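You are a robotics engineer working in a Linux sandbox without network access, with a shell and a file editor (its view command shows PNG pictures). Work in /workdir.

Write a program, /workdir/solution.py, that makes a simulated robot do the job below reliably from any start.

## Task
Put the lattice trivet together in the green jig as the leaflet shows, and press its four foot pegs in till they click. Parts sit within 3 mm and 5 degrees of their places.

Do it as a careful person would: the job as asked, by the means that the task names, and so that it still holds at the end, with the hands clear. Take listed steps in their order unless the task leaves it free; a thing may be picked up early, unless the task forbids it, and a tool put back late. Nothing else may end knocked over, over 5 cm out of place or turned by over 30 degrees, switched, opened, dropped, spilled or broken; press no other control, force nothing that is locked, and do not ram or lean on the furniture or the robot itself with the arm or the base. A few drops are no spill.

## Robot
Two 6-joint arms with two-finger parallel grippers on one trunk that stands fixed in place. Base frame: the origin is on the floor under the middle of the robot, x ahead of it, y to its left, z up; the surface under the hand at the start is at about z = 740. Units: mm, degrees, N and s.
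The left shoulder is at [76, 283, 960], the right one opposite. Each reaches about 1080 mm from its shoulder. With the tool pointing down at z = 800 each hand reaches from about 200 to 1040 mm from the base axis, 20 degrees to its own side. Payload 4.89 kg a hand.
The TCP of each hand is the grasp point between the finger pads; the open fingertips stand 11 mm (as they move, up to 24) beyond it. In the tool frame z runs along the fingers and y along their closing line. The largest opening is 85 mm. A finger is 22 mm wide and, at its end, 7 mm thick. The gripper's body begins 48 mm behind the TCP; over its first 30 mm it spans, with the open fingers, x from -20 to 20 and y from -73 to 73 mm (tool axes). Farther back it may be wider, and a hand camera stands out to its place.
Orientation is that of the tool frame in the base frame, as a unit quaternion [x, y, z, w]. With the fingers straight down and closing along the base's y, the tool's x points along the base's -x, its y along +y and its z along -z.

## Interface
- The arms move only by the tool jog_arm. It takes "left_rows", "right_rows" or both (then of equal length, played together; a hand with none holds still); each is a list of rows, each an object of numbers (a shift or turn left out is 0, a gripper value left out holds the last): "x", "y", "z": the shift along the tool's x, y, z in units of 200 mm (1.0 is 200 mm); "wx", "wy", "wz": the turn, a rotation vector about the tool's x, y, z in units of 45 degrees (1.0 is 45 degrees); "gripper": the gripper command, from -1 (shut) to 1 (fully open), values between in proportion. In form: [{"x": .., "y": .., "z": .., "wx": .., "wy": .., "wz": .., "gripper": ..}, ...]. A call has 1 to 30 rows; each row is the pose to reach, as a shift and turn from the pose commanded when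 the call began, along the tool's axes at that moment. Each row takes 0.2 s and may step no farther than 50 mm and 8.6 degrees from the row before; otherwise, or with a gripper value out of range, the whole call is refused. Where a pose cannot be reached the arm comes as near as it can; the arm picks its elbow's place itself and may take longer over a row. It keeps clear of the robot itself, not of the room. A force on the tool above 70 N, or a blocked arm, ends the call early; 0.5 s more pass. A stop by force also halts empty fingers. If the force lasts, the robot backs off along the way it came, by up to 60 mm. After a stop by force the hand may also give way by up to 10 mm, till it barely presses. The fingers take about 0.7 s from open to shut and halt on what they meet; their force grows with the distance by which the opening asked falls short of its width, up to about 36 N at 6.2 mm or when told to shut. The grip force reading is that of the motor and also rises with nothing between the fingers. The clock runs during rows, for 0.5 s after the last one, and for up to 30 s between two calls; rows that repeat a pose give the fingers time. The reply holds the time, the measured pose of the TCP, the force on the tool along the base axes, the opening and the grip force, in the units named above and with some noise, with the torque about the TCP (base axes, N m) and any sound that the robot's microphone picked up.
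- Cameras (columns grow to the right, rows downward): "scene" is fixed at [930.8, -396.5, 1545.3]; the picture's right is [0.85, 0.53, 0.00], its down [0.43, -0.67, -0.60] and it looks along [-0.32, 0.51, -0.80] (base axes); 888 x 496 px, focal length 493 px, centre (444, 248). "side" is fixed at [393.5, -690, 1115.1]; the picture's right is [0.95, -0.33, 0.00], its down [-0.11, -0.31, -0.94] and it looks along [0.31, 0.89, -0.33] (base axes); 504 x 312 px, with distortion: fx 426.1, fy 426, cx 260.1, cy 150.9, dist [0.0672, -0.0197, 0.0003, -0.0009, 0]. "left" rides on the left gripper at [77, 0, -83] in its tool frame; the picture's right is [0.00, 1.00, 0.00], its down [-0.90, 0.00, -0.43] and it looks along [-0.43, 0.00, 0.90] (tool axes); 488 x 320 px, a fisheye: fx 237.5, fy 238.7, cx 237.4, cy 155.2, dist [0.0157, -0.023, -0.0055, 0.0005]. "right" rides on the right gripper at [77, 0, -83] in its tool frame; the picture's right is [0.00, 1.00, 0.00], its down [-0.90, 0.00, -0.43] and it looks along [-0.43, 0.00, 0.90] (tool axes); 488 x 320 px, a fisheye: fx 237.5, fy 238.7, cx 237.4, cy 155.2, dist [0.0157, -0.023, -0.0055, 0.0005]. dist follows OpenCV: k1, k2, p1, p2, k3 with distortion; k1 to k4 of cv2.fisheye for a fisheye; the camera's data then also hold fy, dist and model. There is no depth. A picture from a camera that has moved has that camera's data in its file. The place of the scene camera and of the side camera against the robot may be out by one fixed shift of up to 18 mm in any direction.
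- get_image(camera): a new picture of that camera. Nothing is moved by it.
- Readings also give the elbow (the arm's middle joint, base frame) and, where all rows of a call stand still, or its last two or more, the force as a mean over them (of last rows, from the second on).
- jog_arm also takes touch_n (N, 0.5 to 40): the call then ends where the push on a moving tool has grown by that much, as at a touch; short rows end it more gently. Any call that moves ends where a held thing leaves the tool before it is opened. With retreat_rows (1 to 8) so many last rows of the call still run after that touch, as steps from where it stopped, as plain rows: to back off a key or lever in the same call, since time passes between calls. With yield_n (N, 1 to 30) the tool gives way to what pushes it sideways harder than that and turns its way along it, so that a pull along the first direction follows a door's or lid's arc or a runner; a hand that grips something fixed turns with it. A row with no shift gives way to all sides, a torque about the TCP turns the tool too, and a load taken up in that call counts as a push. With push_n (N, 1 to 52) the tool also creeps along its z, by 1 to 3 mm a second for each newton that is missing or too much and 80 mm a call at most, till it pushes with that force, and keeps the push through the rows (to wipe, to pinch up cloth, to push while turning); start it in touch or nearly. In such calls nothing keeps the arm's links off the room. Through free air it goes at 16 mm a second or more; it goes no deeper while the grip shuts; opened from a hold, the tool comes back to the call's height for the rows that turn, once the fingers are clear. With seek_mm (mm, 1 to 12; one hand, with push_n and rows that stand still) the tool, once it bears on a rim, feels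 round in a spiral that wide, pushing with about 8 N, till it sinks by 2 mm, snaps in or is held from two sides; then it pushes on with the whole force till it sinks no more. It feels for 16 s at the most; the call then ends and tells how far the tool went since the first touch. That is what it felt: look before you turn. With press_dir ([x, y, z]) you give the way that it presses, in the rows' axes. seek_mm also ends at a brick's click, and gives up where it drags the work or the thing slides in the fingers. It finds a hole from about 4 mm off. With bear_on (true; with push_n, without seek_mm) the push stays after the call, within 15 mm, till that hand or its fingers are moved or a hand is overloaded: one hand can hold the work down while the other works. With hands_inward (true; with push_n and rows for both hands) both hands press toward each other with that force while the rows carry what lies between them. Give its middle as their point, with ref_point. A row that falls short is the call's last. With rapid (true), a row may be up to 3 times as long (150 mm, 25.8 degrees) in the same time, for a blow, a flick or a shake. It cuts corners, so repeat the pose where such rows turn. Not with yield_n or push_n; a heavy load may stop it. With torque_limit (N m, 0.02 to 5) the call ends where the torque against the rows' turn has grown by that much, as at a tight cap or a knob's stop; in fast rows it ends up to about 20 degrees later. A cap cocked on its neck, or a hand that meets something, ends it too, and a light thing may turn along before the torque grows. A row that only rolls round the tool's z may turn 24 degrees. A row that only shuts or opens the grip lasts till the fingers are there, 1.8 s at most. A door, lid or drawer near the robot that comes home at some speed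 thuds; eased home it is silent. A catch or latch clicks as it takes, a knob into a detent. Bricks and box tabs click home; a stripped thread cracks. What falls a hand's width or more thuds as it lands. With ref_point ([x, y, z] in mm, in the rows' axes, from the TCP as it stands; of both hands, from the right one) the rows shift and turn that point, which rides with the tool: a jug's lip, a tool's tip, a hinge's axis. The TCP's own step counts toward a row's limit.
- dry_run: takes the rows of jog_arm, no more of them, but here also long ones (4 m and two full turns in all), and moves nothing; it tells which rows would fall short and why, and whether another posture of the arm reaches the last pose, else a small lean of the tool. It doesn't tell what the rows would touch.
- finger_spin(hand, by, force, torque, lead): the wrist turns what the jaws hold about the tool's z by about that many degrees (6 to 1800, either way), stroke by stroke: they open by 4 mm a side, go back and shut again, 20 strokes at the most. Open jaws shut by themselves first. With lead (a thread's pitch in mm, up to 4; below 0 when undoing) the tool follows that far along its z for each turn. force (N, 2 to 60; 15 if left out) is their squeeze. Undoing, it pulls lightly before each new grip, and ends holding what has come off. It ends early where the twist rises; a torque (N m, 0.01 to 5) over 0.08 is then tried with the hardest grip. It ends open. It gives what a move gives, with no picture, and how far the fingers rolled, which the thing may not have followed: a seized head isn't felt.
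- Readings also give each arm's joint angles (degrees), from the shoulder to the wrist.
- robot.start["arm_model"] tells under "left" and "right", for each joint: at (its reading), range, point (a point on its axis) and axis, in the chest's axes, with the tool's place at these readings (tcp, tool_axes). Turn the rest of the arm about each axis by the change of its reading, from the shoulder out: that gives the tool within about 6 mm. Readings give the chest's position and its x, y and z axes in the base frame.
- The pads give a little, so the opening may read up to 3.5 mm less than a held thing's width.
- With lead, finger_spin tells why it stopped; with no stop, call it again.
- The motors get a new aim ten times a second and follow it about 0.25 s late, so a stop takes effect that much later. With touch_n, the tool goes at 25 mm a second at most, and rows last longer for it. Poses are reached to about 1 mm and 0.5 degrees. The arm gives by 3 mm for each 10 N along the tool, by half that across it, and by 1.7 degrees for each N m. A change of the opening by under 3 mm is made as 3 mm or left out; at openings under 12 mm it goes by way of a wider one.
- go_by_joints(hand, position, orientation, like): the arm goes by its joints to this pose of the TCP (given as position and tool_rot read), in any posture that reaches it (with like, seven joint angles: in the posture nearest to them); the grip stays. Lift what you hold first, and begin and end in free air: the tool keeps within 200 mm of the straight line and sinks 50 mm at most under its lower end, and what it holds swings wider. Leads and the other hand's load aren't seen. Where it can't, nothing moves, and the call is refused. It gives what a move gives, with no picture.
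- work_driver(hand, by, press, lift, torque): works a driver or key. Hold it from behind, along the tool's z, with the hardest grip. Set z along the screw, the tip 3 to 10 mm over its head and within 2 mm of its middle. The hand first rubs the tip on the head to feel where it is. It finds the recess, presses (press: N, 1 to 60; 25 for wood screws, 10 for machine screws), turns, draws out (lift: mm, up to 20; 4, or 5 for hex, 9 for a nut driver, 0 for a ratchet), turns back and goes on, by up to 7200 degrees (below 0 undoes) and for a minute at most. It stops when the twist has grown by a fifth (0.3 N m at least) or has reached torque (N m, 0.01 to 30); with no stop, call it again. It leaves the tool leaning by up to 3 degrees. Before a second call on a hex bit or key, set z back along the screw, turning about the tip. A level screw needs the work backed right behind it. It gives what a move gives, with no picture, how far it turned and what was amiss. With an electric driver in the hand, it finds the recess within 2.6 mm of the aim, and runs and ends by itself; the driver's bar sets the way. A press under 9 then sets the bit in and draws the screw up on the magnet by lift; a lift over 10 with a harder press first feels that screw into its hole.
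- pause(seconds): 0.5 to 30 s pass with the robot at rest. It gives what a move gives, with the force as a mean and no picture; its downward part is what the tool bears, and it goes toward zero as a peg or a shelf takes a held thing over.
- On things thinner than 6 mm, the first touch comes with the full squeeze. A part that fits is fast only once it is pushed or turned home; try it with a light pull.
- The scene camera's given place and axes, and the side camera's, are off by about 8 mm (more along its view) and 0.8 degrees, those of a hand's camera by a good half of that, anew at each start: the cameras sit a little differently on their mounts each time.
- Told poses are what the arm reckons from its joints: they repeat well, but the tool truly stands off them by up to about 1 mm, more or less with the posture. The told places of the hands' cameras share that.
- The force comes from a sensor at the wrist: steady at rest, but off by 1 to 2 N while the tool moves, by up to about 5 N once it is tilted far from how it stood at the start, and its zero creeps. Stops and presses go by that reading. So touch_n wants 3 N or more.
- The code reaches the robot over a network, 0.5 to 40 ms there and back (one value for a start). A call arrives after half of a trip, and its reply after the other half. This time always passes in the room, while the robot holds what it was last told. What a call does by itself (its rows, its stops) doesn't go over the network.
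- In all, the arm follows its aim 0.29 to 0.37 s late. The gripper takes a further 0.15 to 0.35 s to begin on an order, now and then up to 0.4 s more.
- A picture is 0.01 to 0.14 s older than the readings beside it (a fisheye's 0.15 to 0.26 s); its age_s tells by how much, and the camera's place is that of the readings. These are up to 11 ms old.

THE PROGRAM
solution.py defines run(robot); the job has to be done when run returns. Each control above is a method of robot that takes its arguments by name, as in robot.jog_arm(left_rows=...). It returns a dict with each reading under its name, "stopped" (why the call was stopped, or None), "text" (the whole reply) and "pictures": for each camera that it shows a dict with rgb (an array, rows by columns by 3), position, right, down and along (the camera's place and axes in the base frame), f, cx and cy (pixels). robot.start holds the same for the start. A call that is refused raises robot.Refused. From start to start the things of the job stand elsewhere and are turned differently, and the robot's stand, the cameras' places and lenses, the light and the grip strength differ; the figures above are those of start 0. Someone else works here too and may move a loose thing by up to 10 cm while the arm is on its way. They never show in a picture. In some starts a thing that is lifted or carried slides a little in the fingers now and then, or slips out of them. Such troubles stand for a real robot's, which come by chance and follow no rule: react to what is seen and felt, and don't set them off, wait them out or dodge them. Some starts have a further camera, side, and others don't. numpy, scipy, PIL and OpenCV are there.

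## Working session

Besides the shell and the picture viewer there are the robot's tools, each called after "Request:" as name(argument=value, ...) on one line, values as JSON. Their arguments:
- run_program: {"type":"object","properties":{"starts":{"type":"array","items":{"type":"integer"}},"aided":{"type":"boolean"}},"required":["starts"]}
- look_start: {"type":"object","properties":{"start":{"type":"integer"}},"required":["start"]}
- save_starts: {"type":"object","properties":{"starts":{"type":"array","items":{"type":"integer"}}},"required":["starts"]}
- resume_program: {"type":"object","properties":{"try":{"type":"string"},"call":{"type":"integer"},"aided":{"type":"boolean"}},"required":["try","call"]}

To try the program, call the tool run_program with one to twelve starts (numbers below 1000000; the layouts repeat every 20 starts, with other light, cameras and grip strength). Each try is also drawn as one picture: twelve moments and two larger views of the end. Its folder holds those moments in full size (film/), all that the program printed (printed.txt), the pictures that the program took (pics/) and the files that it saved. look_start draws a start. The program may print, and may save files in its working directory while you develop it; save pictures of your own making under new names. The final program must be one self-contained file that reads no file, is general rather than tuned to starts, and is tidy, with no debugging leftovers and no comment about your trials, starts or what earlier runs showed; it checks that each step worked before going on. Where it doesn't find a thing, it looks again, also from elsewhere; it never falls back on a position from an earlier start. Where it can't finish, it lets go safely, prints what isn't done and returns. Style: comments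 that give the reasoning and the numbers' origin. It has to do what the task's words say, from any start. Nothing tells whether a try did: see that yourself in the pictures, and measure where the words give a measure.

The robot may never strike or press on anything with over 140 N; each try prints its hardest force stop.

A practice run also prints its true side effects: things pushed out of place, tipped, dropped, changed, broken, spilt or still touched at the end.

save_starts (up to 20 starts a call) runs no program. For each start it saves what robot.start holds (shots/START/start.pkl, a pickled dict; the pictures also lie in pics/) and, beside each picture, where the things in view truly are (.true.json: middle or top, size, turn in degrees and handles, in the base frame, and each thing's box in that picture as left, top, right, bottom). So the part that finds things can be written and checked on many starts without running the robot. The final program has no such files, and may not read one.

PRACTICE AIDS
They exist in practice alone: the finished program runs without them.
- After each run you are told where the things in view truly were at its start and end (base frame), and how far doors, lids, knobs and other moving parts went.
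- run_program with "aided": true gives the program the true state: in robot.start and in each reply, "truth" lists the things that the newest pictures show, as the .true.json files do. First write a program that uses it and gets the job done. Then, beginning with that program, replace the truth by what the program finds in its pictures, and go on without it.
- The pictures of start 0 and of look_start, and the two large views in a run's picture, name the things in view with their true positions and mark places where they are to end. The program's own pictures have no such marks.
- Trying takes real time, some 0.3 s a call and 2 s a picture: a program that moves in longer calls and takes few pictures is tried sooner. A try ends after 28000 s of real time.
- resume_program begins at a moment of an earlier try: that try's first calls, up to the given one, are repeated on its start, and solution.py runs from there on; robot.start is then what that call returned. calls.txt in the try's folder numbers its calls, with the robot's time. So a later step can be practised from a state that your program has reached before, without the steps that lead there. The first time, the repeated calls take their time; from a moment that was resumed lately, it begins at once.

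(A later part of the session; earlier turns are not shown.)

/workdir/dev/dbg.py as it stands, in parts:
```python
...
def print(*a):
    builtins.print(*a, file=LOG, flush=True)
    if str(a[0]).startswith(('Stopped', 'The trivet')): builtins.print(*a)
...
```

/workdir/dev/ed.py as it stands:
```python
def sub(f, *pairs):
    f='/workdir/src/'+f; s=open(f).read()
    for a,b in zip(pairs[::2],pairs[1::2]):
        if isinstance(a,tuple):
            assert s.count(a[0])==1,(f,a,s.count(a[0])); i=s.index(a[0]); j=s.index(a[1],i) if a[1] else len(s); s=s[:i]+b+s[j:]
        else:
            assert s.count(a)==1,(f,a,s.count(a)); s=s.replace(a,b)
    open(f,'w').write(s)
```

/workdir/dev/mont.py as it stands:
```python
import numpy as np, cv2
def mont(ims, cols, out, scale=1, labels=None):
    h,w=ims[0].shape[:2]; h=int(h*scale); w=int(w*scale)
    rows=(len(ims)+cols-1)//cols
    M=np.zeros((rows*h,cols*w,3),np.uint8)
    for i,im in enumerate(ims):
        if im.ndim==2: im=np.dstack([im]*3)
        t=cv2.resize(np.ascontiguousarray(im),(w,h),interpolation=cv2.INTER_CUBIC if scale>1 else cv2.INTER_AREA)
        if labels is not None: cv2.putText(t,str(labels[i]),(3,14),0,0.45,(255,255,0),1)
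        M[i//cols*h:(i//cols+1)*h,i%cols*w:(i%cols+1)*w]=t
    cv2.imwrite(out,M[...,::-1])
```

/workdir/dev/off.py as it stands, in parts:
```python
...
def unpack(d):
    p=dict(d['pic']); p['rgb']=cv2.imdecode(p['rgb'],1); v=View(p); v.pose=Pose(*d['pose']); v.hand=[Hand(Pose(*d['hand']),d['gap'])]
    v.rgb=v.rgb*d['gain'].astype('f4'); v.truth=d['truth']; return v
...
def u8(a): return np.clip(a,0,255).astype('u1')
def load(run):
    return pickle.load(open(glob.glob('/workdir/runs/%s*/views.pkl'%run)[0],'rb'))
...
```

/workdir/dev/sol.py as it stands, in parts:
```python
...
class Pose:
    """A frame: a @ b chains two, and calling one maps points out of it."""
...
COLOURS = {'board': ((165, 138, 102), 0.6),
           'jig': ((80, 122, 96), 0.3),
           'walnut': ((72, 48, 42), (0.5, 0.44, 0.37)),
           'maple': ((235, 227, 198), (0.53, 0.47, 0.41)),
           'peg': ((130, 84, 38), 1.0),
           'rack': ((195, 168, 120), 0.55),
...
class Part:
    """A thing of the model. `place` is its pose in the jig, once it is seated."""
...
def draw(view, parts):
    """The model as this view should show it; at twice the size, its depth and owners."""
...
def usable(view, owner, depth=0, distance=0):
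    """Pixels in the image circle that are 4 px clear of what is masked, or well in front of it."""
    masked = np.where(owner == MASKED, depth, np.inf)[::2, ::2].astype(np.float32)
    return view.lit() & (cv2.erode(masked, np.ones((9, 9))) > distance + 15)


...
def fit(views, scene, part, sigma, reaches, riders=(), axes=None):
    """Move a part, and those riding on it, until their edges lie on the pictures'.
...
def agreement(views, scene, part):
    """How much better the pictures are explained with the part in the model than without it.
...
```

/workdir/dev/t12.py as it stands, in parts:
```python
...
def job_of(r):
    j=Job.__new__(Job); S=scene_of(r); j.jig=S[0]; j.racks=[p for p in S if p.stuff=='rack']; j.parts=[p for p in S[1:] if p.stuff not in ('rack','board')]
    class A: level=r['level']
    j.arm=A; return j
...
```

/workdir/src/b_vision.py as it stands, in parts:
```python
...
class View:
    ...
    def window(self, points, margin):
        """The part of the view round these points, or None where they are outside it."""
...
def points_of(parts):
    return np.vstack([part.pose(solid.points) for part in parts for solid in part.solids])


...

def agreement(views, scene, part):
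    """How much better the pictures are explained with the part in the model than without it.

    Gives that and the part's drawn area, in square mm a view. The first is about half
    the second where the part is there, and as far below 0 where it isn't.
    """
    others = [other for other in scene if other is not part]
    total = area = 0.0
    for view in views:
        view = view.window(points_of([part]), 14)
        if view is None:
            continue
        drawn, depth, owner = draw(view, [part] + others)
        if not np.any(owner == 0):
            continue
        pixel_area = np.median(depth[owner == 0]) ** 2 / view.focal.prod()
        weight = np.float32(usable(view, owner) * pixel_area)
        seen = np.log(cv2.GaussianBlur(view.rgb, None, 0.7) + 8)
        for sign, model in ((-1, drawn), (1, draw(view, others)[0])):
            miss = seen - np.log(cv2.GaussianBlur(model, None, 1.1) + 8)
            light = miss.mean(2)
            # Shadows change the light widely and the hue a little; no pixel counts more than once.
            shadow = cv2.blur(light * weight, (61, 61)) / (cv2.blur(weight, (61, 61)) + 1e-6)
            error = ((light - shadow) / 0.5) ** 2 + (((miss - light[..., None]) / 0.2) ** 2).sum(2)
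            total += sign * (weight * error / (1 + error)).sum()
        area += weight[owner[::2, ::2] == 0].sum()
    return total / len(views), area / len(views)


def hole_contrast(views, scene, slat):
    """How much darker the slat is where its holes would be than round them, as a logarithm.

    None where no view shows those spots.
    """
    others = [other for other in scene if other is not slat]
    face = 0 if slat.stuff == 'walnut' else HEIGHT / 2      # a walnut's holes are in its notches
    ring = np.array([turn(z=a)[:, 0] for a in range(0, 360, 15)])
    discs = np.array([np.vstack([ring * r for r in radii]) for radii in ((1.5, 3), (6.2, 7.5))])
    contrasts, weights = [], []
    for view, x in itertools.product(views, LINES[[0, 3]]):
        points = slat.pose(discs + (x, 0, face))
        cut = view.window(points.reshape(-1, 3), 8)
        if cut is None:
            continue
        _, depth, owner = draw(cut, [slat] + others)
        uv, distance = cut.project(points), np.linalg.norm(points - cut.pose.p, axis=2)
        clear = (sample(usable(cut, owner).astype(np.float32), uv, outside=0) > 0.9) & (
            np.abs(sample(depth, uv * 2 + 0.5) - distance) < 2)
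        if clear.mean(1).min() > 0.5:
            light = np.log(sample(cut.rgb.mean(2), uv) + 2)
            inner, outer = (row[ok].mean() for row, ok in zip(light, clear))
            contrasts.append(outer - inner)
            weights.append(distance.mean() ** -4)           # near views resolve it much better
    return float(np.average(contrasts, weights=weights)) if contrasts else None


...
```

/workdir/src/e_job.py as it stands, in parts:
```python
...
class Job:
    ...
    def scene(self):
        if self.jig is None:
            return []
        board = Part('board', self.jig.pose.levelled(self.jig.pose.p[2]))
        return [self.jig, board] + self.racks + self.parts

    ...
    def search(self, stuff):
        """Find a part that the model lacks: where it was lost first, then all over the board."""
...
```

```bash
cd /workdir && cat dev/log.sh && grep -v '^ *\[view\|^      jig\|locate\|route' runs/018_start150/log.txt | sed -n 20,110p | cut -c1-220
```

```text
#!/bin/bash
# log.sh RUN_START from-pattern
sed -n "/$2/,\$p" /workdir/runs/$1*/log.txt | cut -c1-${W:-190} | awk '/\[view/{v=$2; next} {print v, $0}' | sed 's/array//g; s/  */ /g; s/\[ /[/g'
    touch 0 0 -0.5 -0.5 [ 0.4 -0.8] 
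    press 0.1 0.0 [-1.5, 1.3, 8.5] None
    press 0.0 0.0 [-1.8, 1.6, 8.7] None
== drilled walnut slat [69.  0.] time 123.0
    pick 332/2580 left [-92.5  -0.    0. ] [ 0.  0. 22.] 36 moved [-0.6 -0.1 -0.  -0.  -0.   0. ] 0.58 @[ 48. 245.  -3.] tilt 0 err [ 0.1 -0.8  0.7] tt 0
    grip 17.9 [-0.8 -0.  22.4] force 39.9
the drilled walnut slat slipped out of the fingers; trying again
    spots [('0.64', array([ 54., 154.,   5.])), ('0.21', array([-119.,  -10.,  -14.])), ('0.15', array([186., 105.,  42.])), ('0.15', array([210.,  87.,  -8.]))]
    identify walnut 0.72 1107/3140 @[ 55. 154.   5.] tilt 5 err [-0.  -0.5  0.2] tt 5 roll -1 1.3758589224656925
== drilled walnut slat [69.  0.] time 159.5
    pick 631/2499 left [88.6 -5.2 -1. ] [ 0.  0. 22.] 36 moved [-0.2 -0.2 -0.   0.   0.  -0.1] 0.69 @[ 56. 153.   5.] tilt 5 err [ 0.2 -0.7  0.2] tt 5
    grip 17.9 [ 0.1 -0.  21.9] force 40.0
      load 1 [ 0.1  0.  -0. ] [ 0.1 -0.  -0.2] 0.60 @[ 56. 154.  30.] tilt 5 err [ 0.1 -0.5  1.3] tt 5 gap 17.9
      load 1 [ 0.2  0.  -0.6] [ 0.3 -0.3 -0.2] 0.62 @[ 56. 154.  30.] tilt 5 err [ 0.1 -0.5  0.7] tt 5 gap 17.9
      load 1 [-0.1  0.  -0. ] [0.1 0.  0. ] 0.66 @[69. -1. 19.] tilt 0 err [-0.4 -0.2  0.4] tt 1 gap 17.9
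      load 1 [-0.  0. -0.] [ 0.1  0.  -0. ] 0.65 @[69.  0. 16.] tilt 0 err [-0.1 -0.3  1.2] tt 1 gap 17.9
    touch 0 0 -0.1 -0.1 [0.6 0.1] 
    press -0.3 0.0 [-1.0, 0.9, 5.5] None
    press -0.5 0.0 [-1.2, 0.6, 5.7] None
== plain walnut slat [-23.   0.] time 211.0
    pick 545/2597 left [90.5 -0.  -0. ] [ 0.  0. 22.] 36 moved [ 0.3  0.  -0.   0.  -0.  -0.1] 0.74 @[-63. 245.  -3.] tilt 0 err [ 0.1 -0.5  0.7] tt 0
    grip 17.9 [ 0.4 -0.  22.5] force 40.0
    tumble
    SABOTAGE plain walnut slat 4 24
tumbled; trying again
    spots [('0.66', array([-68., 208.,   5.])), ('0.15', array([ 96., 248.,   5.])), ('0.13', array([146., 250.,  42.]))]
    identify walnut 0.94 1621/3335 @[-70. 208.  -3.] tilt 91 err [ 0.1 -0.6  1.2] tt 90 roll 91 0.02743168754362643
== plain walnut slat [-23.   0.] time 251.2
    pick 389/2227 right [91.6 -0.1 -1.5] [ 0. 22.  0.] 38 moved [ 0.4 -0.  -0.2  0.   0.4 -0. ] 0.77 @[-70. 208.  -3.] tilt 91 err [ 0.3 -1.   1.2] tt 90
    grip 19.8 [-0.4 -0.  21.1] force 40.2
      load 1 [ 0.7  0.1 -0. ] [-0.  -0.   0.2] 0.83 @[-69. 208.  22.] tilt 92 err [-0.2 -0.7  1.2] tt 90 gap 19.8
      load 1 [ 0.9  0.1 -0.8] [ 0.  -0.2  0.1] 0.90 @[-69. 208.  21.] tilt 92 err [-0.1 -0.5  0.4] tt 90 gap 19.8
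the plain walnut slat has to be laid down and taken anew; trying again
    SABOTAGE plain walnut slat 23 41
the plain walnut slat slipped out of the fingers
    spots [('0.76', array([-16., 132.,   6.])), ('0.15', array([160., 102.,  43.])), ('0.14', array([184., 190.,  12.])), ('0.13', array([184.,  20.,  12.]))]
    identify walnut 0.84 689/3300 @[-16. 133.  -2.] tilt 180 err [-0.1  0.   1.1] tt 180 roll -180 None
== plain walnut slat [-23.   0.] time 322.3
    pick -538/2390 left [-0.2  0.   0.3] [  0.  -0. -22.] 36 moved [ 0.3 -0.8  0.   0.  -0.  -0.3] 0.50 @[-16. 134.  -2.] tilt 180 err [0.1 0.8 1.1] tt 180
the plain walnut slat is not where it was; trying again
    spots [('0.77', array([-17., 133.,   5.])), ('0.15', array([159., 134.,  42.])), ('0.12', array([  1., 109.,  36.])), ('0.10', array([133., 313.,   5.]))]
    identify walnut 0.85 573/3220 @[-17. 133.  -2.] tilt 179 err [-0.3 -0.1  1.1] tt 180 roll -179 None
== plain walnut slat [-23.   0.] time 368.4
    pick -436/2409 left [0.2 0.  0.6] [  0.  -0. -24.] 36 moved [ 0.2 -1.6  0.   0.  -0.  -0.8] 0.36 @[-17. 134.  -2.] tilt 179 err [-0.1  1.5  1.1] tt 180
the plain walnut slat is not where it was; trying again
    spots [('0.77', array([-17., 133.,   5.])), ('0.15', array([175., 155.,  24.])), ('0.11', array([179.,  13.,  18.])), ('0.10', array([125., 295.,   5.]))]
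    identify walnut 0.85 536/3215 @[-17. 133.  -3.] tilt 180 err [-0.4 -0.2  1.3] tt 180 roll -180 None
== plain walnut slat [-23.   0.] time 414.5
    pick -457/2422 left [0.1 0.1 0.5] [  0.  -0. -24.] 36 moved [ 0.6 -1.3  0.   0.  -0.  -0.6] 0.44 @[-16. 134.  -3.] tilt 180 err [0.2 1.1 1.3] tt 180
the plain walnut slat is not where it was; trying again
    spots [('0.77', array([-17., 133.,   5.])), ('0.15', array([175., 154.,  24.])), ('0.12', array([  1., 109.,  36.])), ('0.11', array([179.,  12.,  18.]))]
    identify walnut 0.84 540/3214 @[-17. 133.  -3.] tilt 179 err [-0.4  0.   1. ] tt 180 roll -179 None
== plain walnut slat [-23.   0.] time 461.3
    pick -532/2405 left [-0.2 -0.   0.5] [  0.  -0. -24.] 36 moved [ 0.5 -0.7  0.  -0.  -0.  -0.3] 0.51 @[-17. 134.  -3.] tilt 179 err [0.1 0.7 1. ] tt 180
the plain walnut slat is not where it was; trying again
    spots [('0.78', array([-17., 133.,   5.])), ('0.15', array([159., 135.,  43.])), ('0.11', array([  1., 109.,  36.]))]
    identify walnut 0.85 561/3207 @[-17. 133.  -2.] tilt 179 err [-0.3  0.1  1.4] tt 180 roll -179 None
== plain walnut slat [-23.   0.] time 507.6
    pick -537/2411 left [-0.3 -0.1  0.5] [  0.  -0. -24.] 36 moved [ 0.5 -0.4  0.  -0.  -0.  -0.2] 0.46 @[-16. 133.  -2.] tilt 179 err [0.2 0.5 1.4] tt 180
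the plain walnut slat is not where it was; trying again
    spots [('0.77', array([-16., 133.,   5.])), ('0.15', array([160., 133.,  42.])), ('0.11', array([131., 311.,   5.])), ('0.10', array([116., -21.,   5.]))]
    identify walnut 0.85 509/3207 @[-16. 132.  -2.] tilt 180 err [-0.3 -0.2  1.5] tt 180 roll -180 None
== plain walnut slat [-23.   0.] time 556.1
    pick -439/2398 left [0.5 0.1 0.2] [  0.  -0. -22.] 36 moved [ 0.6 -2.4  0.   0.  -0.  -1.1] 0.21 @[-16. 135.  -2.] tilt 180 err [0.4 2.2 1.5] tt 180
the plain walnut slat is not where it was; trying again
    spots [('0.76', array([-17., 133.,   5.])), ('0.15', array([175., 153.,  24.])), ('0.11', array([180.,  11.,  18.])), ('0.11', array([ -2., 109.,  36.]))]
    identify walnut 0.86 533/3218 @[-17. 133.  -3.] tilt 180 err [-0.4  0.3  0.9] tt 180 roll -180 None
== plain walnut slat [-23.   0.] time 602.7
    pick -595/2420 left [-0.   0.   0.4] [  0.  -0. -24.] 36 moved [ 0.6 -0.7  0.   0.  -0.  -0.5] 0.41 @[-16. 134.  -3.] tilt 180 err [0.2 1.  0.9] tt 180
the plain walnut slat is not where it was; trying again
    spots [('0.78', array([-17., 133.,   5.])), ('0.15', array([175., 142.,  23.])), ('0.11', array([  1., 109.,  36.])), ('0.10', array([179.,  -0.,  17.]))]
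    identify walnut 0.85 552/3209 @[-17. 133.  -2.] tilt 180 err [-0.4 -0.1  1.3] tt 180 roll -180 None
== plain walnut slat [-23.   0.] time 650.7
    pick -498/2412 left [0.8 0.1 0.5] [  0.  -0. -24.] 36 moved [ 0.2 -2.3  0.   0.  -0.  -1.4] 0.27 @[-17. 135.  -2.] tilt 180 err [-0.2  2.2  1.3] tt 180
the plain walnut slat is not where it was; trying again
    spots [('0.77', array([-17., 133.,   5.])), ('0.15', array([165., 131.,  36.])), ('0.11', array([  1., 109.,  36.])), ('0.10', array([131., 311.,   4.]))]
    identify walnut 0.85 582/3208 @[-17. 133.  -3.] tilt 180 err [-0.2 -0.1  1.4] tt 180 roll -180 None
== plain walnut slat [-23.   0.] time 695.6
    pick -602/2412 left [-0.3  0.   0.4] [  0.  -0. -24.] 36 moved [ 0.2 -0.8  0.   0.  -0.  -0.2] 0.53 @[-16. 133.  -3.] tilt 180 err [-0.   0.6  1.4] tt 180
the plain walnut slat is not where it was; trying again
    spots [('0.77', array([-17., 133.,   5.])), ('0.15', array([159., 135.,  42.])), ('0.10', array([131., 311.,  11.])), ('0.10', array([  1., 109.,  36.]))]
    identify walnut 0.87 534/3209 @[-17. 132.  -2.] tilt 180 err [-0.2 -0.3  1.5] tt 180 roll -180 None
== plain walnut slat [-23.   0.] time 741.5
    pick -519/2392 left [-0.3  0.1  0.3] [  0.  -0. -22.] 36 moved [ 0.4 -0.9  0.   0.  -0.  -0.3] 0.47 @[-16. 133.  -2.] tilt 180 err [0.2 0.7 1.5] tt 180
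the plain walnut slat is not where it was; trying again
    spots [('0.75', array([-16., 132.,   5.])), ('0.15', array([160., 132.,  42.])), ('0.10', array([  2., 108.,  36.])), ('0.10', array([180., -10.,  18.]))]
    identify walnut 0.86 593/3220 @[-16. 132.  -3.] tilt 180 err [-0.4 -0.1  1.3] tt 180 roll -180 None
== plain walnut slat [-23.   0.] time 788.0
    pick -529/2403 left [-0.4  0.   0.3] [  0.  -0. -24.] 36 moved [ 0.5 -0.6  0.   0.  -0.  -0.2] 0.48 @[-16. 133.  -3.] tilt 180 err [0.1 0.5 1.3] tt 180
the plain walnut slat is not where it was; trying again
    spots [('0.77', array([-17., 132.,   5.])), ('0.15', array([175., 135.,  23.])), ('0.11', array([  1., 109.,  36.])), ('0.10', array([113., -21.,   5.]))]
```

```bash
cd /workdir && awk '/== foot peg/{f=1} f' runs/018_start151/log.txt | grep -v '^      jig\|locate' | tr '\n' '~' | sed 's/~ *\[view/ [v/g' | tr '~' '\n' | cut -c1-260 | head -90
```

```text
== foot peg [ 69. -69.] time 552.1 [v 55]
    pick 144/233 left [ 0. 10. -0.] [-3.3 -0.  18.7] 34 moved [ 0.2  0.9  0.  -0.   0.   0. ] 0.99 @[154. -74.   1.] tilt 0 err [ 0.6  1.2 -0.1] tt 0
    grip 16.0 [ 1.3 -0.  19.8] force 31.7
    route [array([153., -74.,  34.]), array([132., -73.,  34.]), array([111., -71.,  44.]), array([ 90., -70.,  48.]), array([ 69., -69.,  48.])]
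    SABOTAGE foot peg 10 12
the foot peg slipped out of the fingers; trying again [v 56] [v 57] [v 58] [v 59] [v 60]
    spots [('0.59', array([ 45., -44.,  12.])), ('0.28', array([-93., -88.,  12.])), ('0.28', array([-67., -96.,  43.])), ('0.28', array([-95.,  38.,  12.]))] [v 61] [v 62] [v 63]
    spots [('0.60', array([ 47., -44.,  18.])), ('0.15', array([ 53., -62.,  43.]))]
    identify peg 0.62 161/268 @[ 46. -43.  17.] tilt 178 err [-1.1  0.5  2.3] tt 180 roll 179 False
== foot peg [ 69. -69.] time 610.4 [v 64]
    pick 145/245 left [-0.2 -0.   0. ] [  0.5   0.2 -38. ] 34 moved [ 0.2  0.5  0.  -0.  -0.   0.2] 0.54 @[ 46. -43.  17.] tilt 178 err [-0.9 -0.1  2.3] tt 180
    grip 8.0 [ 0.2 -0.  38.2] force 31.2 [v 65]
      load 1 [-0.6  0.4 -0. ] [-0. -0. -0.] 0.77 @[ 45. -43.  42.] tilt 178 err [-0.8  0.4  1.9] tt 178 gap 8.0
      load 1 [-0.5  0.4 -0.1] [-0. -0. -0.] 0.77 @[ 45. -43.  42.] tilt 178 err [-0.7  0.4  1.8] tt 178 gap 8.0
the foot peg has to be laid down and taken anew; trying again
    route [array([ 45., -43.,  31.]), array([45., 97., 33.]), array([ 34., 205.,   7.]), array([ 13., 268.,  21.]), array([  2., 282.,  12.])]
    put down [90. 55. -0.] [  2. 282.  -3.] [v 66] [v 67] [v 68] [v 69] [v 70]
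    spots [('0.82', array([  6., 275.,  -1.])), ('0.30', array([-146.,  280.,   43.])), ('0.26', array([-59., 111.,   5.])), ('0.23', array([ 29., 133.,  18.]))] [v 71] [v 72] [v 73]
    spots [('0.87', array([  6., 275.,  -1.])), ('0.15', array([  5., 257.,  -1.]))]
    identify peg 0.89 187/307 @[  6. 267.  -4.] tilt 90 err [-0.4 -0.   0.5] tt 90 roll 90 False
== foot peg [ 69. -69.] time 691.6 [v 74]
    pick 162/231 left [-0. 10. -0.] [-3.3 -0.  18.7] 34 moved [ 0.1  0.8  0.  -0.   0.  -0. ] 0.84 @[155. -25.   1.] tilt 0 err [ 0.3  1.2 -0.1] tt 0
    grip 16.0 [ 0.  -0.  19.1] force 31.4
    route [array([155., -25.,  34.]), array([133., -36.,  34.]), array([112., -47.,  41.]), array([ 90., -58.,  49.]), array([ 69., -69.,  49.])] [v 75]
      load 1 [ 0.1  0.1 -0. ] [0. 0. 0.] 0.89 @[ 69. -69.  40.] tilt 0 err [ 1.   0.2 -0.6] tt 0 gap 16.0 [v 76]
      load 1 [0.4 0.  0. ] [-0.  0.  0.] 0.55 @[ 69. -69.  36.] tilt 0 err [ 0.4  0.3 -0.7] tt 0 gap 16.0
    touch 0 0 4.4 4.1 [ 0.6 -0.1] 
      heard snap
    press 0.9 0.0 [-3.5, 1.2, 16.9] None
== foot peg [-69. -69.] time 731.7 [v 77]
    pick 130/226 left [-0.1 -0.   0. ] [ 0.  0. 19.] 34 moved [ 1.1 -0.3  0.   0.   0.  -0.1] 1.00 @[154.  24.   2.] tilt 0 err [-0.2  0.9  0.7] tt 0
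    grip 16.0 [-0.2 -0.  19.5] force 31.3
    route [array([154.,  24.,  35.]), array([128., -59.,  27.]), array([  83., -102.,   33.]), array([  17., -106.,   33.]), array([-69., -69.,  48.])] [v 78]
      load 1 [-0.2 -0.   0. ] [-0.  0. -0.] 1.00 @[-69. -69.  40.] tilt 0 err [-0.1  1.2  0.8] tt 0 gap 16.0 [v 79]
      load 1 [-0.  0.  0.] [-0.  0. -0.] 0.94 @[-69. -69.  36.] tilt 0 err [-0.5  1.   0.6] tt 0 gap 16.0
    touch 0 0 5.4 5.1 [ 0.2 -0.1] 
      heard snap
    press 0.1 0.0 [-3.5, 0.9, 17.0] None
== foot peg [69. 69.] time 766.9 [v 80]
    pick 108/227 left [ 0.2 -0.  -0. ] [ 0.  0. 19.] 34 moved [ 1.9 -0.3  0.  -0.   0.   0.2] 0.95 @[155.  75.   2.] tilt 0 err [0.4 0.8 0.7] tt 0
    grip 16.0 [-0.2 -0.  18.8] force 31.3
    route [array([155.,  75.,  35.]), array([133.,  73.,  35.]), array([112.,  72.,  42.]), array([90., 70., 49.]), array([69., 69., 49.])]
    SABOTAGE foot peg 2 12
the foot peg slipped out of the fingers; trying again [v 81] [v 82] [v 83] [v 84] [v 85]
    spots [('0.32', array([-37.,  62.,  30.])), ('0.29', array([-63.,  20.,  36.])), ('0.27', array([ -6., -91.,  12.])), ('0.25', array([ 42., -89.,  12.]))] [v 86]
    spots [('0.28', array([  6., 266.,  11.])), ('0.27', array([88., 74., 43.])), ('0.26', array([ 54., 108.,  43.])), ('0.26', array([ 88., -40.,  43.]))] [v 87]
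    spots [('0.28', array([  54., -106.,   43.])), ('0.27', array([ 88., -74.,  43.])), ('0.26', array([-58.,  74.,  43.])), ('0.26', array([92., 44., 36.]))] [v 88]
    spots [('0.26', array([-94., 108.,  43.])), ('0.25', array([-124.,   74.,   43.])), ('0.24', array([-78., 108.,  12.])), ('0.24', array([ 24., 106.,  43.]))] [v 89]
    spots [('0.27', array([  4., 278.,  18.])), ('0.25', array([ 86., 116.,  42.])), ('0.23', array([96., 96., 18.])), ('0.21', array([-60., 138.,  43.]))] [v 90]
    spots [('0.27', array([-78., -72.,  37.])), ('0.26', array([ -90., -108.,   37.])), ('0.25', array([  26., -106.,   43.])), ('0.24', array([-94.,  70.,  43.]))] [v 91]
    spots [('0.28', array([ -6., 276.,  11.])), ('0.25', array([-26., 280.,  36.])), ('0.23', array([-126.,  118.,   43.])), ('0.22', array([-120.,   98.,   18.]))] [v 92]
    spots [('0.24', array([-128.,  106.,   43.])), ('0.23', array([-110.,  104.,   24.])), ('0.22', array([-90., 104.,   5.])), ('0.21', array([-198.,  242.,   12.]))] [v 93]
    spots [('0.25', array([  86., -116.,   43.])), ('0.22', array([ 94., -98.,  24.])), ('0.21', array([ -62., -128.,   30.])), ('0.21', array([ -68., -108.,    6.]))] [v 94]
    spots [('0.25', array([-130., -108.,   43.])), ('0.23', array([-110., -108.,   24.])), ('0.22', array([ -90., -108.,    6.])), ('0.20', array([-114.,  -72.,   12.]))] [v 95]
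    spots [('0.24', array([-126., -118.,   43.])), ('0.22', array([-120., -100.,   24.])), ('0.20', array([ -22., -218.,   43.])), ('0.20', array([  -4., -464.,   18.]))] [v 96]
    spots [('0.21', array([-198.,  462.,   12.])), ('0.21', array([-218.,  448.,   43.])), ('0.20', array([-176.,  476.,  -20.])), ('0.20', array([-218.,  214.,   43.]))] [v 97]
    spots [('0.20', array([-194., -458.,   31.])), ('0.20', array([-194., -212.,   31.])), ('0.20', array([-162., -478.,  -13.])), ('0.20', array([-176., -202.,    6.]))]
Stopped: a peg part was not found
Not done: the foot peg at [69.0, 69.0] in the jig
Not done: the foot peg at [-69.0, 69.0] in the jig
```

```bash
cd /workdir/dev && cat show.py; cat t12.py off.py | head -60; ./log.sh 018_start150 'time 322' | head -4
```

```text
from off import *
# show.py run:view ...
ims=[]
for a in sys.argv[1:]:
    run,i=a.split(':'); v=unpack(load(run)[int(i)]['view']); im=u8(255*(v.rgb.clip(0,255)/255)**.8).copy()
    cv2.putText(im,a,(5,15),0,.5,(0,255,255),1); ims.append(im)
while len(ims)%3: ims.append(ims[0]*0)
cv2.imwrite('/tmp/a.png',np.vstack([np.hstack(ims[k:k+3]) for k in range(0,len(ims),3)])[...,::-1])
from off import *
import builtins
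exec(open('dbg.py').read().split('LOG =')[0].replace('precision=1','precision=1'))
sol.print=print
def job_of(r):
    j=Job.__new__(Job); S=scene_of(r); j.jig=S[0]; j.racks=[p for p in S if p.stuff=='rack']; j.parts=[p for p in S[1:] if p.stuff not in ('rack','board')]
    class A: level=r['level']
    j.arm=A; return j
def redo(R,ids,stuff,half=200):
    j=job_of(R[ids[0]]); V=[unpack(R[i]['view']) for i in ids]; floor=Floor(j.jig,j.scene()); t=time.time()
    c=np.mean([v.pose((0,0,200)) for v in V],0)
    S=spots(V,j.scene(),stuff,j.board()+np.arange(-7,56,6.2),c[:2],(half,half),floor); print(ids,[('%.2f'%s,np.round(j.jig.pose.inv()(p.p))) for s,p in S[:3]],'%.1fs'%(time.time()-t))
    j.identify(V,stuff,S[0][1],True); print('      %.1fs'%(time.time()-t)); return j,V
if __name__=='__main__':
    R=load('010_start22')
    for i in (24,27,30,45,48,51,54): redo(R,[i,i+1,i+2],'walnut')
    R=load('010_start21')
    redo(R,[18,19,20],'walnut')
    for i in (62,65,70,73): redo(R,[i,i+1,i+2],'peg')
import sys,pickle,time,glob; sys.path.insert(0,'/workdir/dev')
from sol import *
import sol
from mont import mont
np.set_printoptions(precision=2,suppress=True,linewidth=200)
def unpack(d):
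    p=dict(d['pic']); p['rgb']=cv2.imdecode(p['rgb'],1); v=View(p); v.pose=Pose(*d['pose']); v.hand=[Hand(Pose(*d['hand']),d['gap'])]
    v.rgb=v.rgb*d['gain'].astype('f4'); v.truth=d['truth']; return v
def nearest(views,word,p):
    c=[t for v in views for t in v.truth if word in t['name']]
    return min(c,key=lambda t:np.linalg.norm(np.array(t['centre'])-p)) if c else None
def u8(a): return np.clip(a,0,255).astype('u1')
def load(run):
    return pickle.load(open(glob.glob('/workdir/runs/%s*/views.pkl'%run)[0],'rb'))
def scene_of(r):
    S=[]
    for stuff,dr,p,R,pl in r['scene']:
        q=Part(stuff,Pose(p,R)); q.drilled=dr; q.place=pl and Pose(*pl); S.append(q)
    return S
def overlay(v,S,g=1.):
    d,dep,own=draw(v,S); e=cv2.Canny(u8(d),30,60)>0
    im=u8(255*(v.rgb.clip(0)/255)**g); im[e]=im[e]*.5+np.array([0,127,127]); return im
 == plain walnut slat [-23. 0.] time 322.3
43] pick -538/2390 left [-0.2 0. 0.3] [0. -0. -22.] 36 moved [0.3 -0.8 0. 0. -0. -0.3] 0.50 @[-16. 134. -2.] tilt 180 err [0.1 0.8 1.1] tt 180
43] the plain walnut slat is not where it was; trying again
44] jig [-0.1 -0.3 -0.3 0. 0. -0.3] 0.98
```

```bash
cd /workdir/dev && python3 show.py 018_start150:43 018_start150:46 018_start150:47 018_start151:82 018_start151:83 018_start151:84
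```

```text
(no output)
```

View /tmp/a.png

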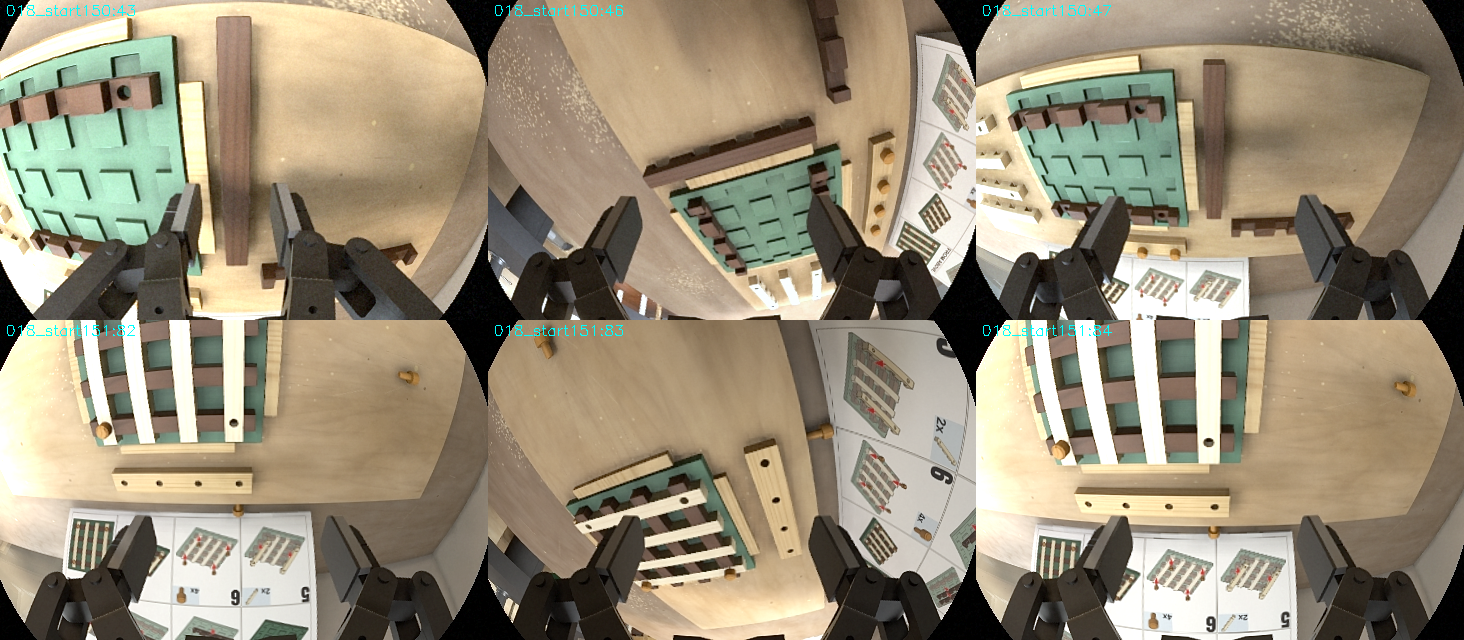

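```bash
cd /workdir/dev && cat > t30.py <<'E'
from t12 import *
R=load('018_start150')
for i in (43,):
    r=R[i]; j=job_of(r); v=unpack(r['view']); S=j.scene()
    part=min(j.parts,key=lambda p:np.linalg.norm(p.pose.p-j.jig.pose((-16,133,-2))))
    d,dep,own=draw(v,[part]+[p for p in S if p is not part]); m=cv2.erode((own[::2,::2]==0).astype('u1'),np.ones((5,5)))>0
    ring=(cv2.dilate(m.astype('u1'),np.ones((41,41)))>0)&(own[::2,::2]==2)
    print('gain',r['view']['gain'],'seen',np.median(v.rgb[m],0),'drawn',np.median(d[m],0),'board near',np.median(v.rgb[ring],0), agreement([v],S,part))
    cv2.imwrite('/tmp/a.png',np.hstack([u8(v.rgb),u8(d)])[...,::-1])
E
python3 t30.py
```

```text
gain [1.7 1.9 2.1] seen [131.   96.2  74.1] drawn [72. 48. 42.] board near [171.3 143.4 105.8] (np.float32(-598.48914), np.float32(2403.006))
```

View /tmp/a.png

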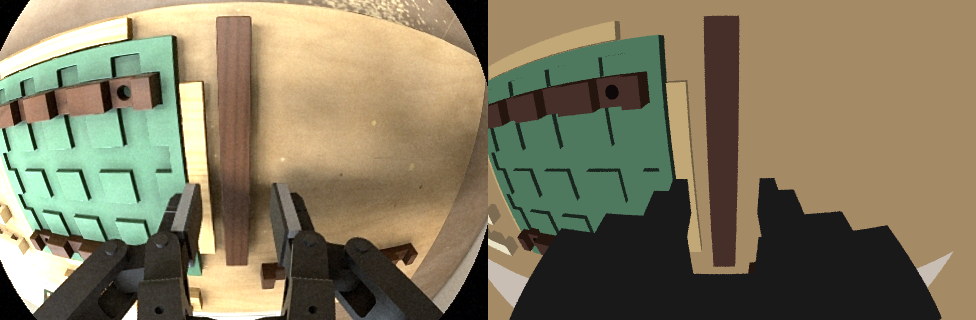

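```bash
cd /workdir/dev && cat ebench.py | head -50; cat > t31.py <<'E'
from t12 import *
R=load('018_start150'); v=unpack(R[43]['view'])
for y in (30,80,130,180,240): print(y, v.rgb[y,[205,212,222,228,234,240,246,258,270]].astype(int).tolist())
E
python3 t31.py
```

```text
from t12 import *
sol.print=lambda *a:None
import multiprocessing as mp
E=pickle.load(open('/tmp/episodes.pkl','rb'))
def prep(e):
    j=job_of(e['recs'][0]); j.lost=[]; V=[unpack(r['view']) for r in e['recs']]; return j,V
def spot(e):
    j,V=prep(e); floor=Floor(j.jig,j.scene()); c=np.mean([v.pose((0,0,215)) for v in V],0); t=e['truth']
    S=spots(V,j.scene(),e['stuff'],j.board()+np.arange(-7,56,6.2),c[:2],(200,200),floor)
    def ok(p):
        d=p.inv()(t['centre'])
        return np.hypot(*d[:2])<16 if e['stuff']=='peg' else abs(d[0])<40 and abs(d[1])<14 and abs(wrap(p.yaw()-t['yaw'],180))<12
    k=[i for i,(s,p) in enumerate(S) if ok(p)]
    return dict(name=e['name'],stuff=e['stuff'],rank=k[0] if k else 9,true=S[k[0]][0] if k else 0,false=max([s for s,p in S if not ok(p)]+[0]),top=S[k[0]][1].vector() if k else None,
                at=np.round(j.jig.pose.inv()(t['centre'])),tilt=t.get('tilt'),fat=[np.round(j.jig.pose.inv()(p.p)) for s,p in S if not ok(p)][:1],far=np.linalg.norm(c[:2]-t['centre'][:2]))
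if __name__=='__main__':
    cv2.setNumThreads(1)
    sel=[e for e in E if e['stuff'] in sys.argv[2:]]
    with mp.Pool(2) as P: out=P.map(spot,sel,1)
    pickle.dump(out,open('/tmp/spots_%s.pkl'%sys.argv[1],'wb'))
    for o in out:
        if o['rank']>0 or o['true']<.36: print(o['name'],o['stuff'],'rank',o['rank'],'true %.2f false %.2f'%(o['true'],o['false']),o['at'],'tilt',o['tilt'],o['fat'],'far %.0f'%o['far'])
    for s in sys.argv[2:]: print(s,'true',np.percentile([o['true'] for o in out if o['stuff']==s],[5,25,50]),'false',np.percentile([o['false'] for o in out if o['stuff']==s],[50,75,95]))
30 [[262, 230, 179], [246, 220, 169], [169, 133, 112], [152, 124, 105], [166, 130, 107], [154, 126, 110], [159, 126, 107], [186, 156, 112], [240, 203, 150]]
80 [[208, 181, 143], [204, 177, 135], [151, 115, 95], [149, 113, 95], [141, 105, 88], [134, 99, 78], [122, 92, 71], [142, 118, 84], [213, 179, 133]]
130 [[100, 73, 35], [134, 109, 76], [134, 98, 78], [134, 96, 71], [125, 94, 69], [134, 96, 71], [114, 83, 63], [136, 113, 78], [201, 167, 122]]
180 [[236, 207, 143], [57, 47, 29], [100, 81, 67], [102, 73, 57], [95, 67, 52], [114, 81, 61], [110, 83, 61], [107, 88, 59], [162, 133, 99]]
240 [[302, 267, 190], [310, 275, 207], [144, 120, 90], [115, 83, 61], [109, 83, 61], [102, 77, 55], [107, 79, 63], [137, 111, 82], [167, 143, 103]]
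```

```bash
cd /workdir && python3 - <<'E'
import glob,re,numpy as np,collections
D=collections.defaultdict(list)
for f in sorted(glob.glob('runs/01[3-8]_start*/log.txt')):
    kind=None
    for l in open(f):
        if l.startswith('=='): kind=[k for k in('walnut','maple','peg') if k in l][0]
        m=re.match(r'\s+pick (-?\d+)/(\d+) .*\] (\d\.\d\d) @.*err \[([^\]]*)\]',l)
        if m:
            e=np.linalg.norm(np.array(m.group(4).split(),float))
            if e<4 and int(m.group(2))>0 and not('018_start150' in f and int(m.group(1))<0): D[kind].append((int(m.group(1))/int(m.group(2)),float(m.group(3)),f[5:-8]))
for k,v in D.items():
    a=np.array([x[:2] for x in v]); print(k,len(v),'agree',np.percentile(a[:,0],[0,1,5,25,50]).round(2),'support',np.percentile(a[:,1],[0,1,5,25,50]).round(2))
    print('   ',[(round(x[0],2),x[1],x[2]) for x in sorted(v)[:10]])
E
```

```text
walnut 293 agree [-0.06 -0.    0.11  0.17  0.23] support [0.35 0.55 0.6  0.69 0.73]
    [(-0.06, 0.57, '016_start115'), (-0.04, 0.62, '017_start138'), (-0.01, 0.72, '017_start138'), (-0.0, 0.7, '017_start138'), (0.03, 0.7, '016_start116'), (0.07, 0.71, '017_start127'), (0.08, 0.63, '018_start150'), (0.08, 0.66, '017_start129'), (0.09, 0.59, '013_start79'), (0.1, 0.74, '013_start82')]
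maple 338 agree [0.11 0.13 0.28 0.44 0.52] support [0.46 0.61 0.85 0.96 0.99]
    [(0.11, 0.95, '017_start131'), (0.11, 1.0, '013_start73'), (0.12, 0.78, '013_start79'), (0.13, 0.97, '018_start149'), (0.13, 0.95, '013_start73'), (0.15, 0.98, '018_start143'), (0.18, 0.97, '018_start143'), (0.19, 0.99, '018_start144'), (0.19, 0.96, '018_start143'), (0.2, 0.99, '013_start73')]
peg 194 agree [0.22 0.24 0.31 0.39 0.45] support [0.36 0.52 0.6  0.84 0.91]
    [(0.22, 0.8, '013_start72'), (0.24, 0.62, '016_start114'), (0.24, 0.64, '013_start72'), (0.25, 0.36, '017_start123'), (0.28, 0.84, '013_start79'), (0.28, 0.96, '018_start142'), (0.3, 0.44, '018_start147'), (0.3, 0.59, '018_start141'), (0.31, 0.86, '016_start116'), (0.31, 0.84, '013_start72')]
```

```bash
cd /workdir/dev && export OMP_NUM_THREADS=1 && cat > picks.py <<'E'
# collect pick views: /tmp/picks.pkl
from t12 import *
import re,os
out=[]
for d in sorted(glob.glob('/workdir/runs/01[3-8]_start*')):
    if not os.path.exists(d+'/views.pkl'): continue
    R=pickle.load(open(d+'/views.pkl','rb')); kind=None; view=None; n=0
    for l in open(d+'/log.txt'):
        m=re.search(r'\[view (\d+)\]',l)
        if m: view=int(m.group(1))
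        if l.startswith('=='): kind=[k for k in('walnut','maple','peg') if k in l][0]
        m=re.match(r'\s+pick (-?\d+)/(\d+) .*\] (\d\.\d\d) @\[([^\]]*)\].*err \[([^\]]*)\]',l)
        if m:
            e=np.linalg.norm(np.array(m.group(5).split(),float))
            if '018_start150' in d and int(m.group(1))<0:
                n+=1
                if n>2: continue
            out.append(dict(name=os.path.basename(d)+':%d'%view,stuff=kind,rec=R[view],at=np.array(m.group(4).split(),float),err=e,ratio=int(m.group(1))/max(int(m.group(2)),1),support=float(m.group(3))))
pickle.dump(out,open('/tmp/picks.pkl','wb')); print(len(out))
E
python3 picks.py && cat > t32.py <<'E'
from t12 import *
P=[p for p in pickle.load(open('/tmp/picks.pkl','rb')) if p['stuff']=='walnut' and p['err']<4]
rows=[]
for p in P[::2]+[p for p in P if p['ratio']<.05]:
    j=job_of(p['rec']); v=unpack(p['rec']['view']); S=j.scene(); at=j.jig.pose(p['at'])
    part=min(j.parts,key=lambda q:np.linalg.norm(q.pose.p-at))
    if np.linalg.norm(part.pose.p-at)>3: continue
    d,dep,own=draw(v,[part]+[q for q in S if q is not part]); ok=usable(v,own); o=own[::2,::2]
    top=cv2.erode(((o==0)&(d[...,0]>65)).astype('u1'),np.ones((3,3)))>0; side=cv2.erode(((o==0)&(d[...,0]<45)).astype('u1'),np.ones((3,3)))>0
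    ring=(cv2.dilate((o==0).astype('u1'),np.ones((61,61)))>0)&(o==2)&ok
    if ring.sum()<50: continue
    k=np.array(COLOURS['board'][0])/np.median(v.rgb[ring],0)
    rows.append(np.r_[np.median(v.rgb[top&ok],0)*k,np.median(v.rgb[side&ok],0)*k if (side&ok).any() else [np.nan]*3,p['ratio']])
a=np.array(rows); print(np.nanpercentile(a,[0,5,25,50,75,95,100],axis=0)); print(a[a[:,-1]<.05])
E
python3 t32.py
```

```text
879
[[ 64.2  47.8  37.7  16.6   6.7   2.   -0.2]
 [ 78.3  55.8  42.   22.2   9.    3.   -0. ]
 [ 84.2  62.   47.9  25.5  11.8   5.4   0.2]
 [ 89.2  66.8  51.8  29.6  15.9   8.1   0.2]
 [113.5  85.   65.2  39.1  22.1  12.    0.3]
 [187.3 144.7 127.4  64.9  41.6  22.8   0.5]
 [235.1 178.1 153.   83.7  70.4  41.4   0.5]]
[[209.7 169.4 153.   44.7  18.8   7.8  -0.1]
 [120.7  88.6  71.   38.2  20.6   8.9  -0. ]
 [107.3  78.6  59.2   nan   nan   nan  -0.2]
 [209.7 169.4 153.   44.7  18.8   7.8  -0.1]
 [ 99.7  74.6  57.4  29.6  16.2   8.    0. ]
 [120.2  89.9  72.5  30.6  16.7   9.1  -0. ]
 [120.7  88.6  71.   38.2  20.6   8.9  -0. ]
 [110.7  79.5  63.5  36.2  18.8   9.1  -0. ]
 [107.3  78.2  59.5   nan   nan   nan  -0.2]
 [107.3  78.6  59.2   nan   nan   nan  -0.2]]
```

```bash
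cd /workdir/dev && export OMP_NUM_THREADS=1 && cat > t33.py <<'E'
from t12 import *
import multiprocessing as mp
P=[p for p in pickle.load(open('/tmp/picks.pkl','rb')) if p['stuff']=='walnut' and p['err']<4]
P=P[::2]+[p for p in P[1::2] if p['ratio']<.12]
def col(top):
    side=np.array((72,48,42))*(0.5,0.44,0.37); return top,tuple(side/top)
OPT={'A':[col((72,48,42))],'B':[col((84,60,48))],'C':[col((92,68,53))],'D':[col((72,48,42)),col((108,78,62))],'E':[col((80,56,46)),col((112,82,65))]}
def one(p):
    j=job_of(p['rec']); v=unpack(p['rec']['view']); S=j.scene(); at=j.jig.pose(p['at'])
    part=min(j.parts,key=lambda q:np.linalg.norm(q.pose.p-at))
    if np.linalg.norm(part.pose.p-at)>3: return None
    start=part.pose; out={}
    for k,cs in OPT.items():
        sol.COLOURS['walnut']=cs[0]; part.pose=start
        s=fit([v],S,part,(6,6,0,0,0,3),(10,4,2),axes=np.eye(3)); true=part.pose
        ghost=Part('walnut',Pose(true.p+np.cross((0,0,1),true.R[:,0])*28,true.R))
        r=[]
        for q,sc in((part,S),(ghost,S+[ghost])):
            a=[]
            for c in cs:
                sol.COLOURS['walnut']=c; x=agreement([v],sc,q); a.append(x[0]/max(x[1],1))
            r.append(max(a))
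        out[k]=(s,*r)
    return out
if __name__=='__main__':
    cv2.setNumThreads(1)
    with mp.Pool(2) as pool: O=[o for o in pool.map(one,P,4) if o]
    for k in OPT:
        a=np.array([o[k] for o in O]); print(k,len(a),'support',np.percentile(a[:,0],[0,1,5,50]),'true',np.percentile(a[:,1],[0,1,5,25,50]),'ghost',np.percentile(a[:,2],[50,75,95,99,100]))
E
time python3 t33.py
```

```text
A 161 support [0.4 0.5 0.6 0.7] true [-0.2 -0.1  0.1  0.2  0.2] ghost [-0.8 -0.6 -0.3 -0.2 -0.2]
B 161 support [0.3 0.5 0.6 0.7] true [-0.1  0.   0.2  0.3  0.3] ghost [-0.7 -0.5 -0.3 -0.2 -0.2]
C 161 support [0.3 0.5 0.6 0.7] true [0.  0.1 0.2 0.3 0.3] ghost [-0.6 -0.5 -0.3 -0.2 -0.2]
D 161 support [0.4 0.5 0.6 0.7] true [0.1 0.2 0.2 0.3 0.3] ghost [-0.5 -0.4 -0.3 -0.2 -0.2]
E 161 support [0.3 0.5 0.6 0.7] true [0.1 0.2 0.2 0.3 0.3] ghost [-0.5 -0.4 -0.3 -0.2 -0.2]
real	1m40.223s
user	3m9.734s
sys	0m0.677s
```

```bash
cp -r /workdir/src /tmp/src_020 && cd /workdir/dev && export OMP_NUM_THREADS=1 && python3 - <<'E'
from ed import sub
sub('b_vision.py',
('def agreement(views, scene, part):','def hole_contrast('),
'''def mismatch(view, drawn, weight):
    """How badly a drawing fits the picture. No pixel counts more than its weight."""
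    seen = cv2.GaussianBlur(view.rgb, None, 0.7)
    miss = np.log((seen + 8) / (cv2.GaussianBlur(drawn, None, 1.1) + 8))
    light = miss.mean(2)
    # Shadows change the light widely, and the hue only a little.
    shadow = cv2.blur(light * weight, (61, 61)) / (cv2.blur(weight, (61, 61)) + 1e-6)
    error = ((light - shadow) / 0.5) ** 2 + (((miss - light[..., None]) / 0.2) ** 2).sum(2)
    return (weight * error / (1 + error)).sum()


def agreement(views, scene, part):
    """How much better the pictures are explained with the part in the model than without it.

    Gives that and the part's drawn area, in square mm a view. The first is about half
    the second where the part is there, and as far below 0 where it isn't.
    """
    others = [other for other in scene if other is not part]
    # Against a lamp, its gloss makes the dark walnut half as light again.
    glosses = (0, 0.5) if part.stuff == 'walnut' else [0]
    total = area = 0.0
    for view in views:
        view = view.window(points_of([part]), 14)
        if view is None:
            continue
        drawn, depth, owner = draw(view, [part] + others)
        if not np.any(owner == 0):
            continue
        pixel_area = np.median(depth[owner == 0]) ** 2 / view.focal.prod()
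        weight = np.float32(usable(view, owner) * pixel_area)
        own = np.float32(owner[::2, ::2, None] == 0)
        total += mismatch(view, draw(view, others)[0], weight)
        total -= min(mismatch(view, drawn * (1 + gloss * own), weight) for gloss in glosses)
        area += (weight * own[..., 0]).sum()
    return total / len(views), area / len(views)


''')
E
cd /workdir && dev/build.sh dev/dbg.py >/dev/null && cd dev && sed -i "s/^OPT=.*/OPT={'A':[col((72,48,42))],'B':[col((76,53,44))]}/; s/\[0,1,5,50\])/[0,1,5,50]).round(2).tolist()/; s/\[0,1,5,25,50\])/[0,1,5,25,50]).round(2).tolist()/; s/\[50,75,95,99,100\])/[50,75,95,99,100]).round(2).tolist()/" t33.py && time python3 t33.py
```

```text
A 161 support [0.36, 0.45, 0.57, 0.73] true [-0.01, 0.09, 0.16, 0.23, 0.27] ghost [-0.58, -0.48, -0.24, -0.19, -0.12]
B 161 support [0.26, 0.46, 0.58, 0.73] true [0.07, 0.15, 0.2, 0.28, 0.32] ghost [-0.48, -0.42, -0.22, -0.18, -0.12]
real	0m33.253s
user	1m3.881s
sys	0m0.688s
```

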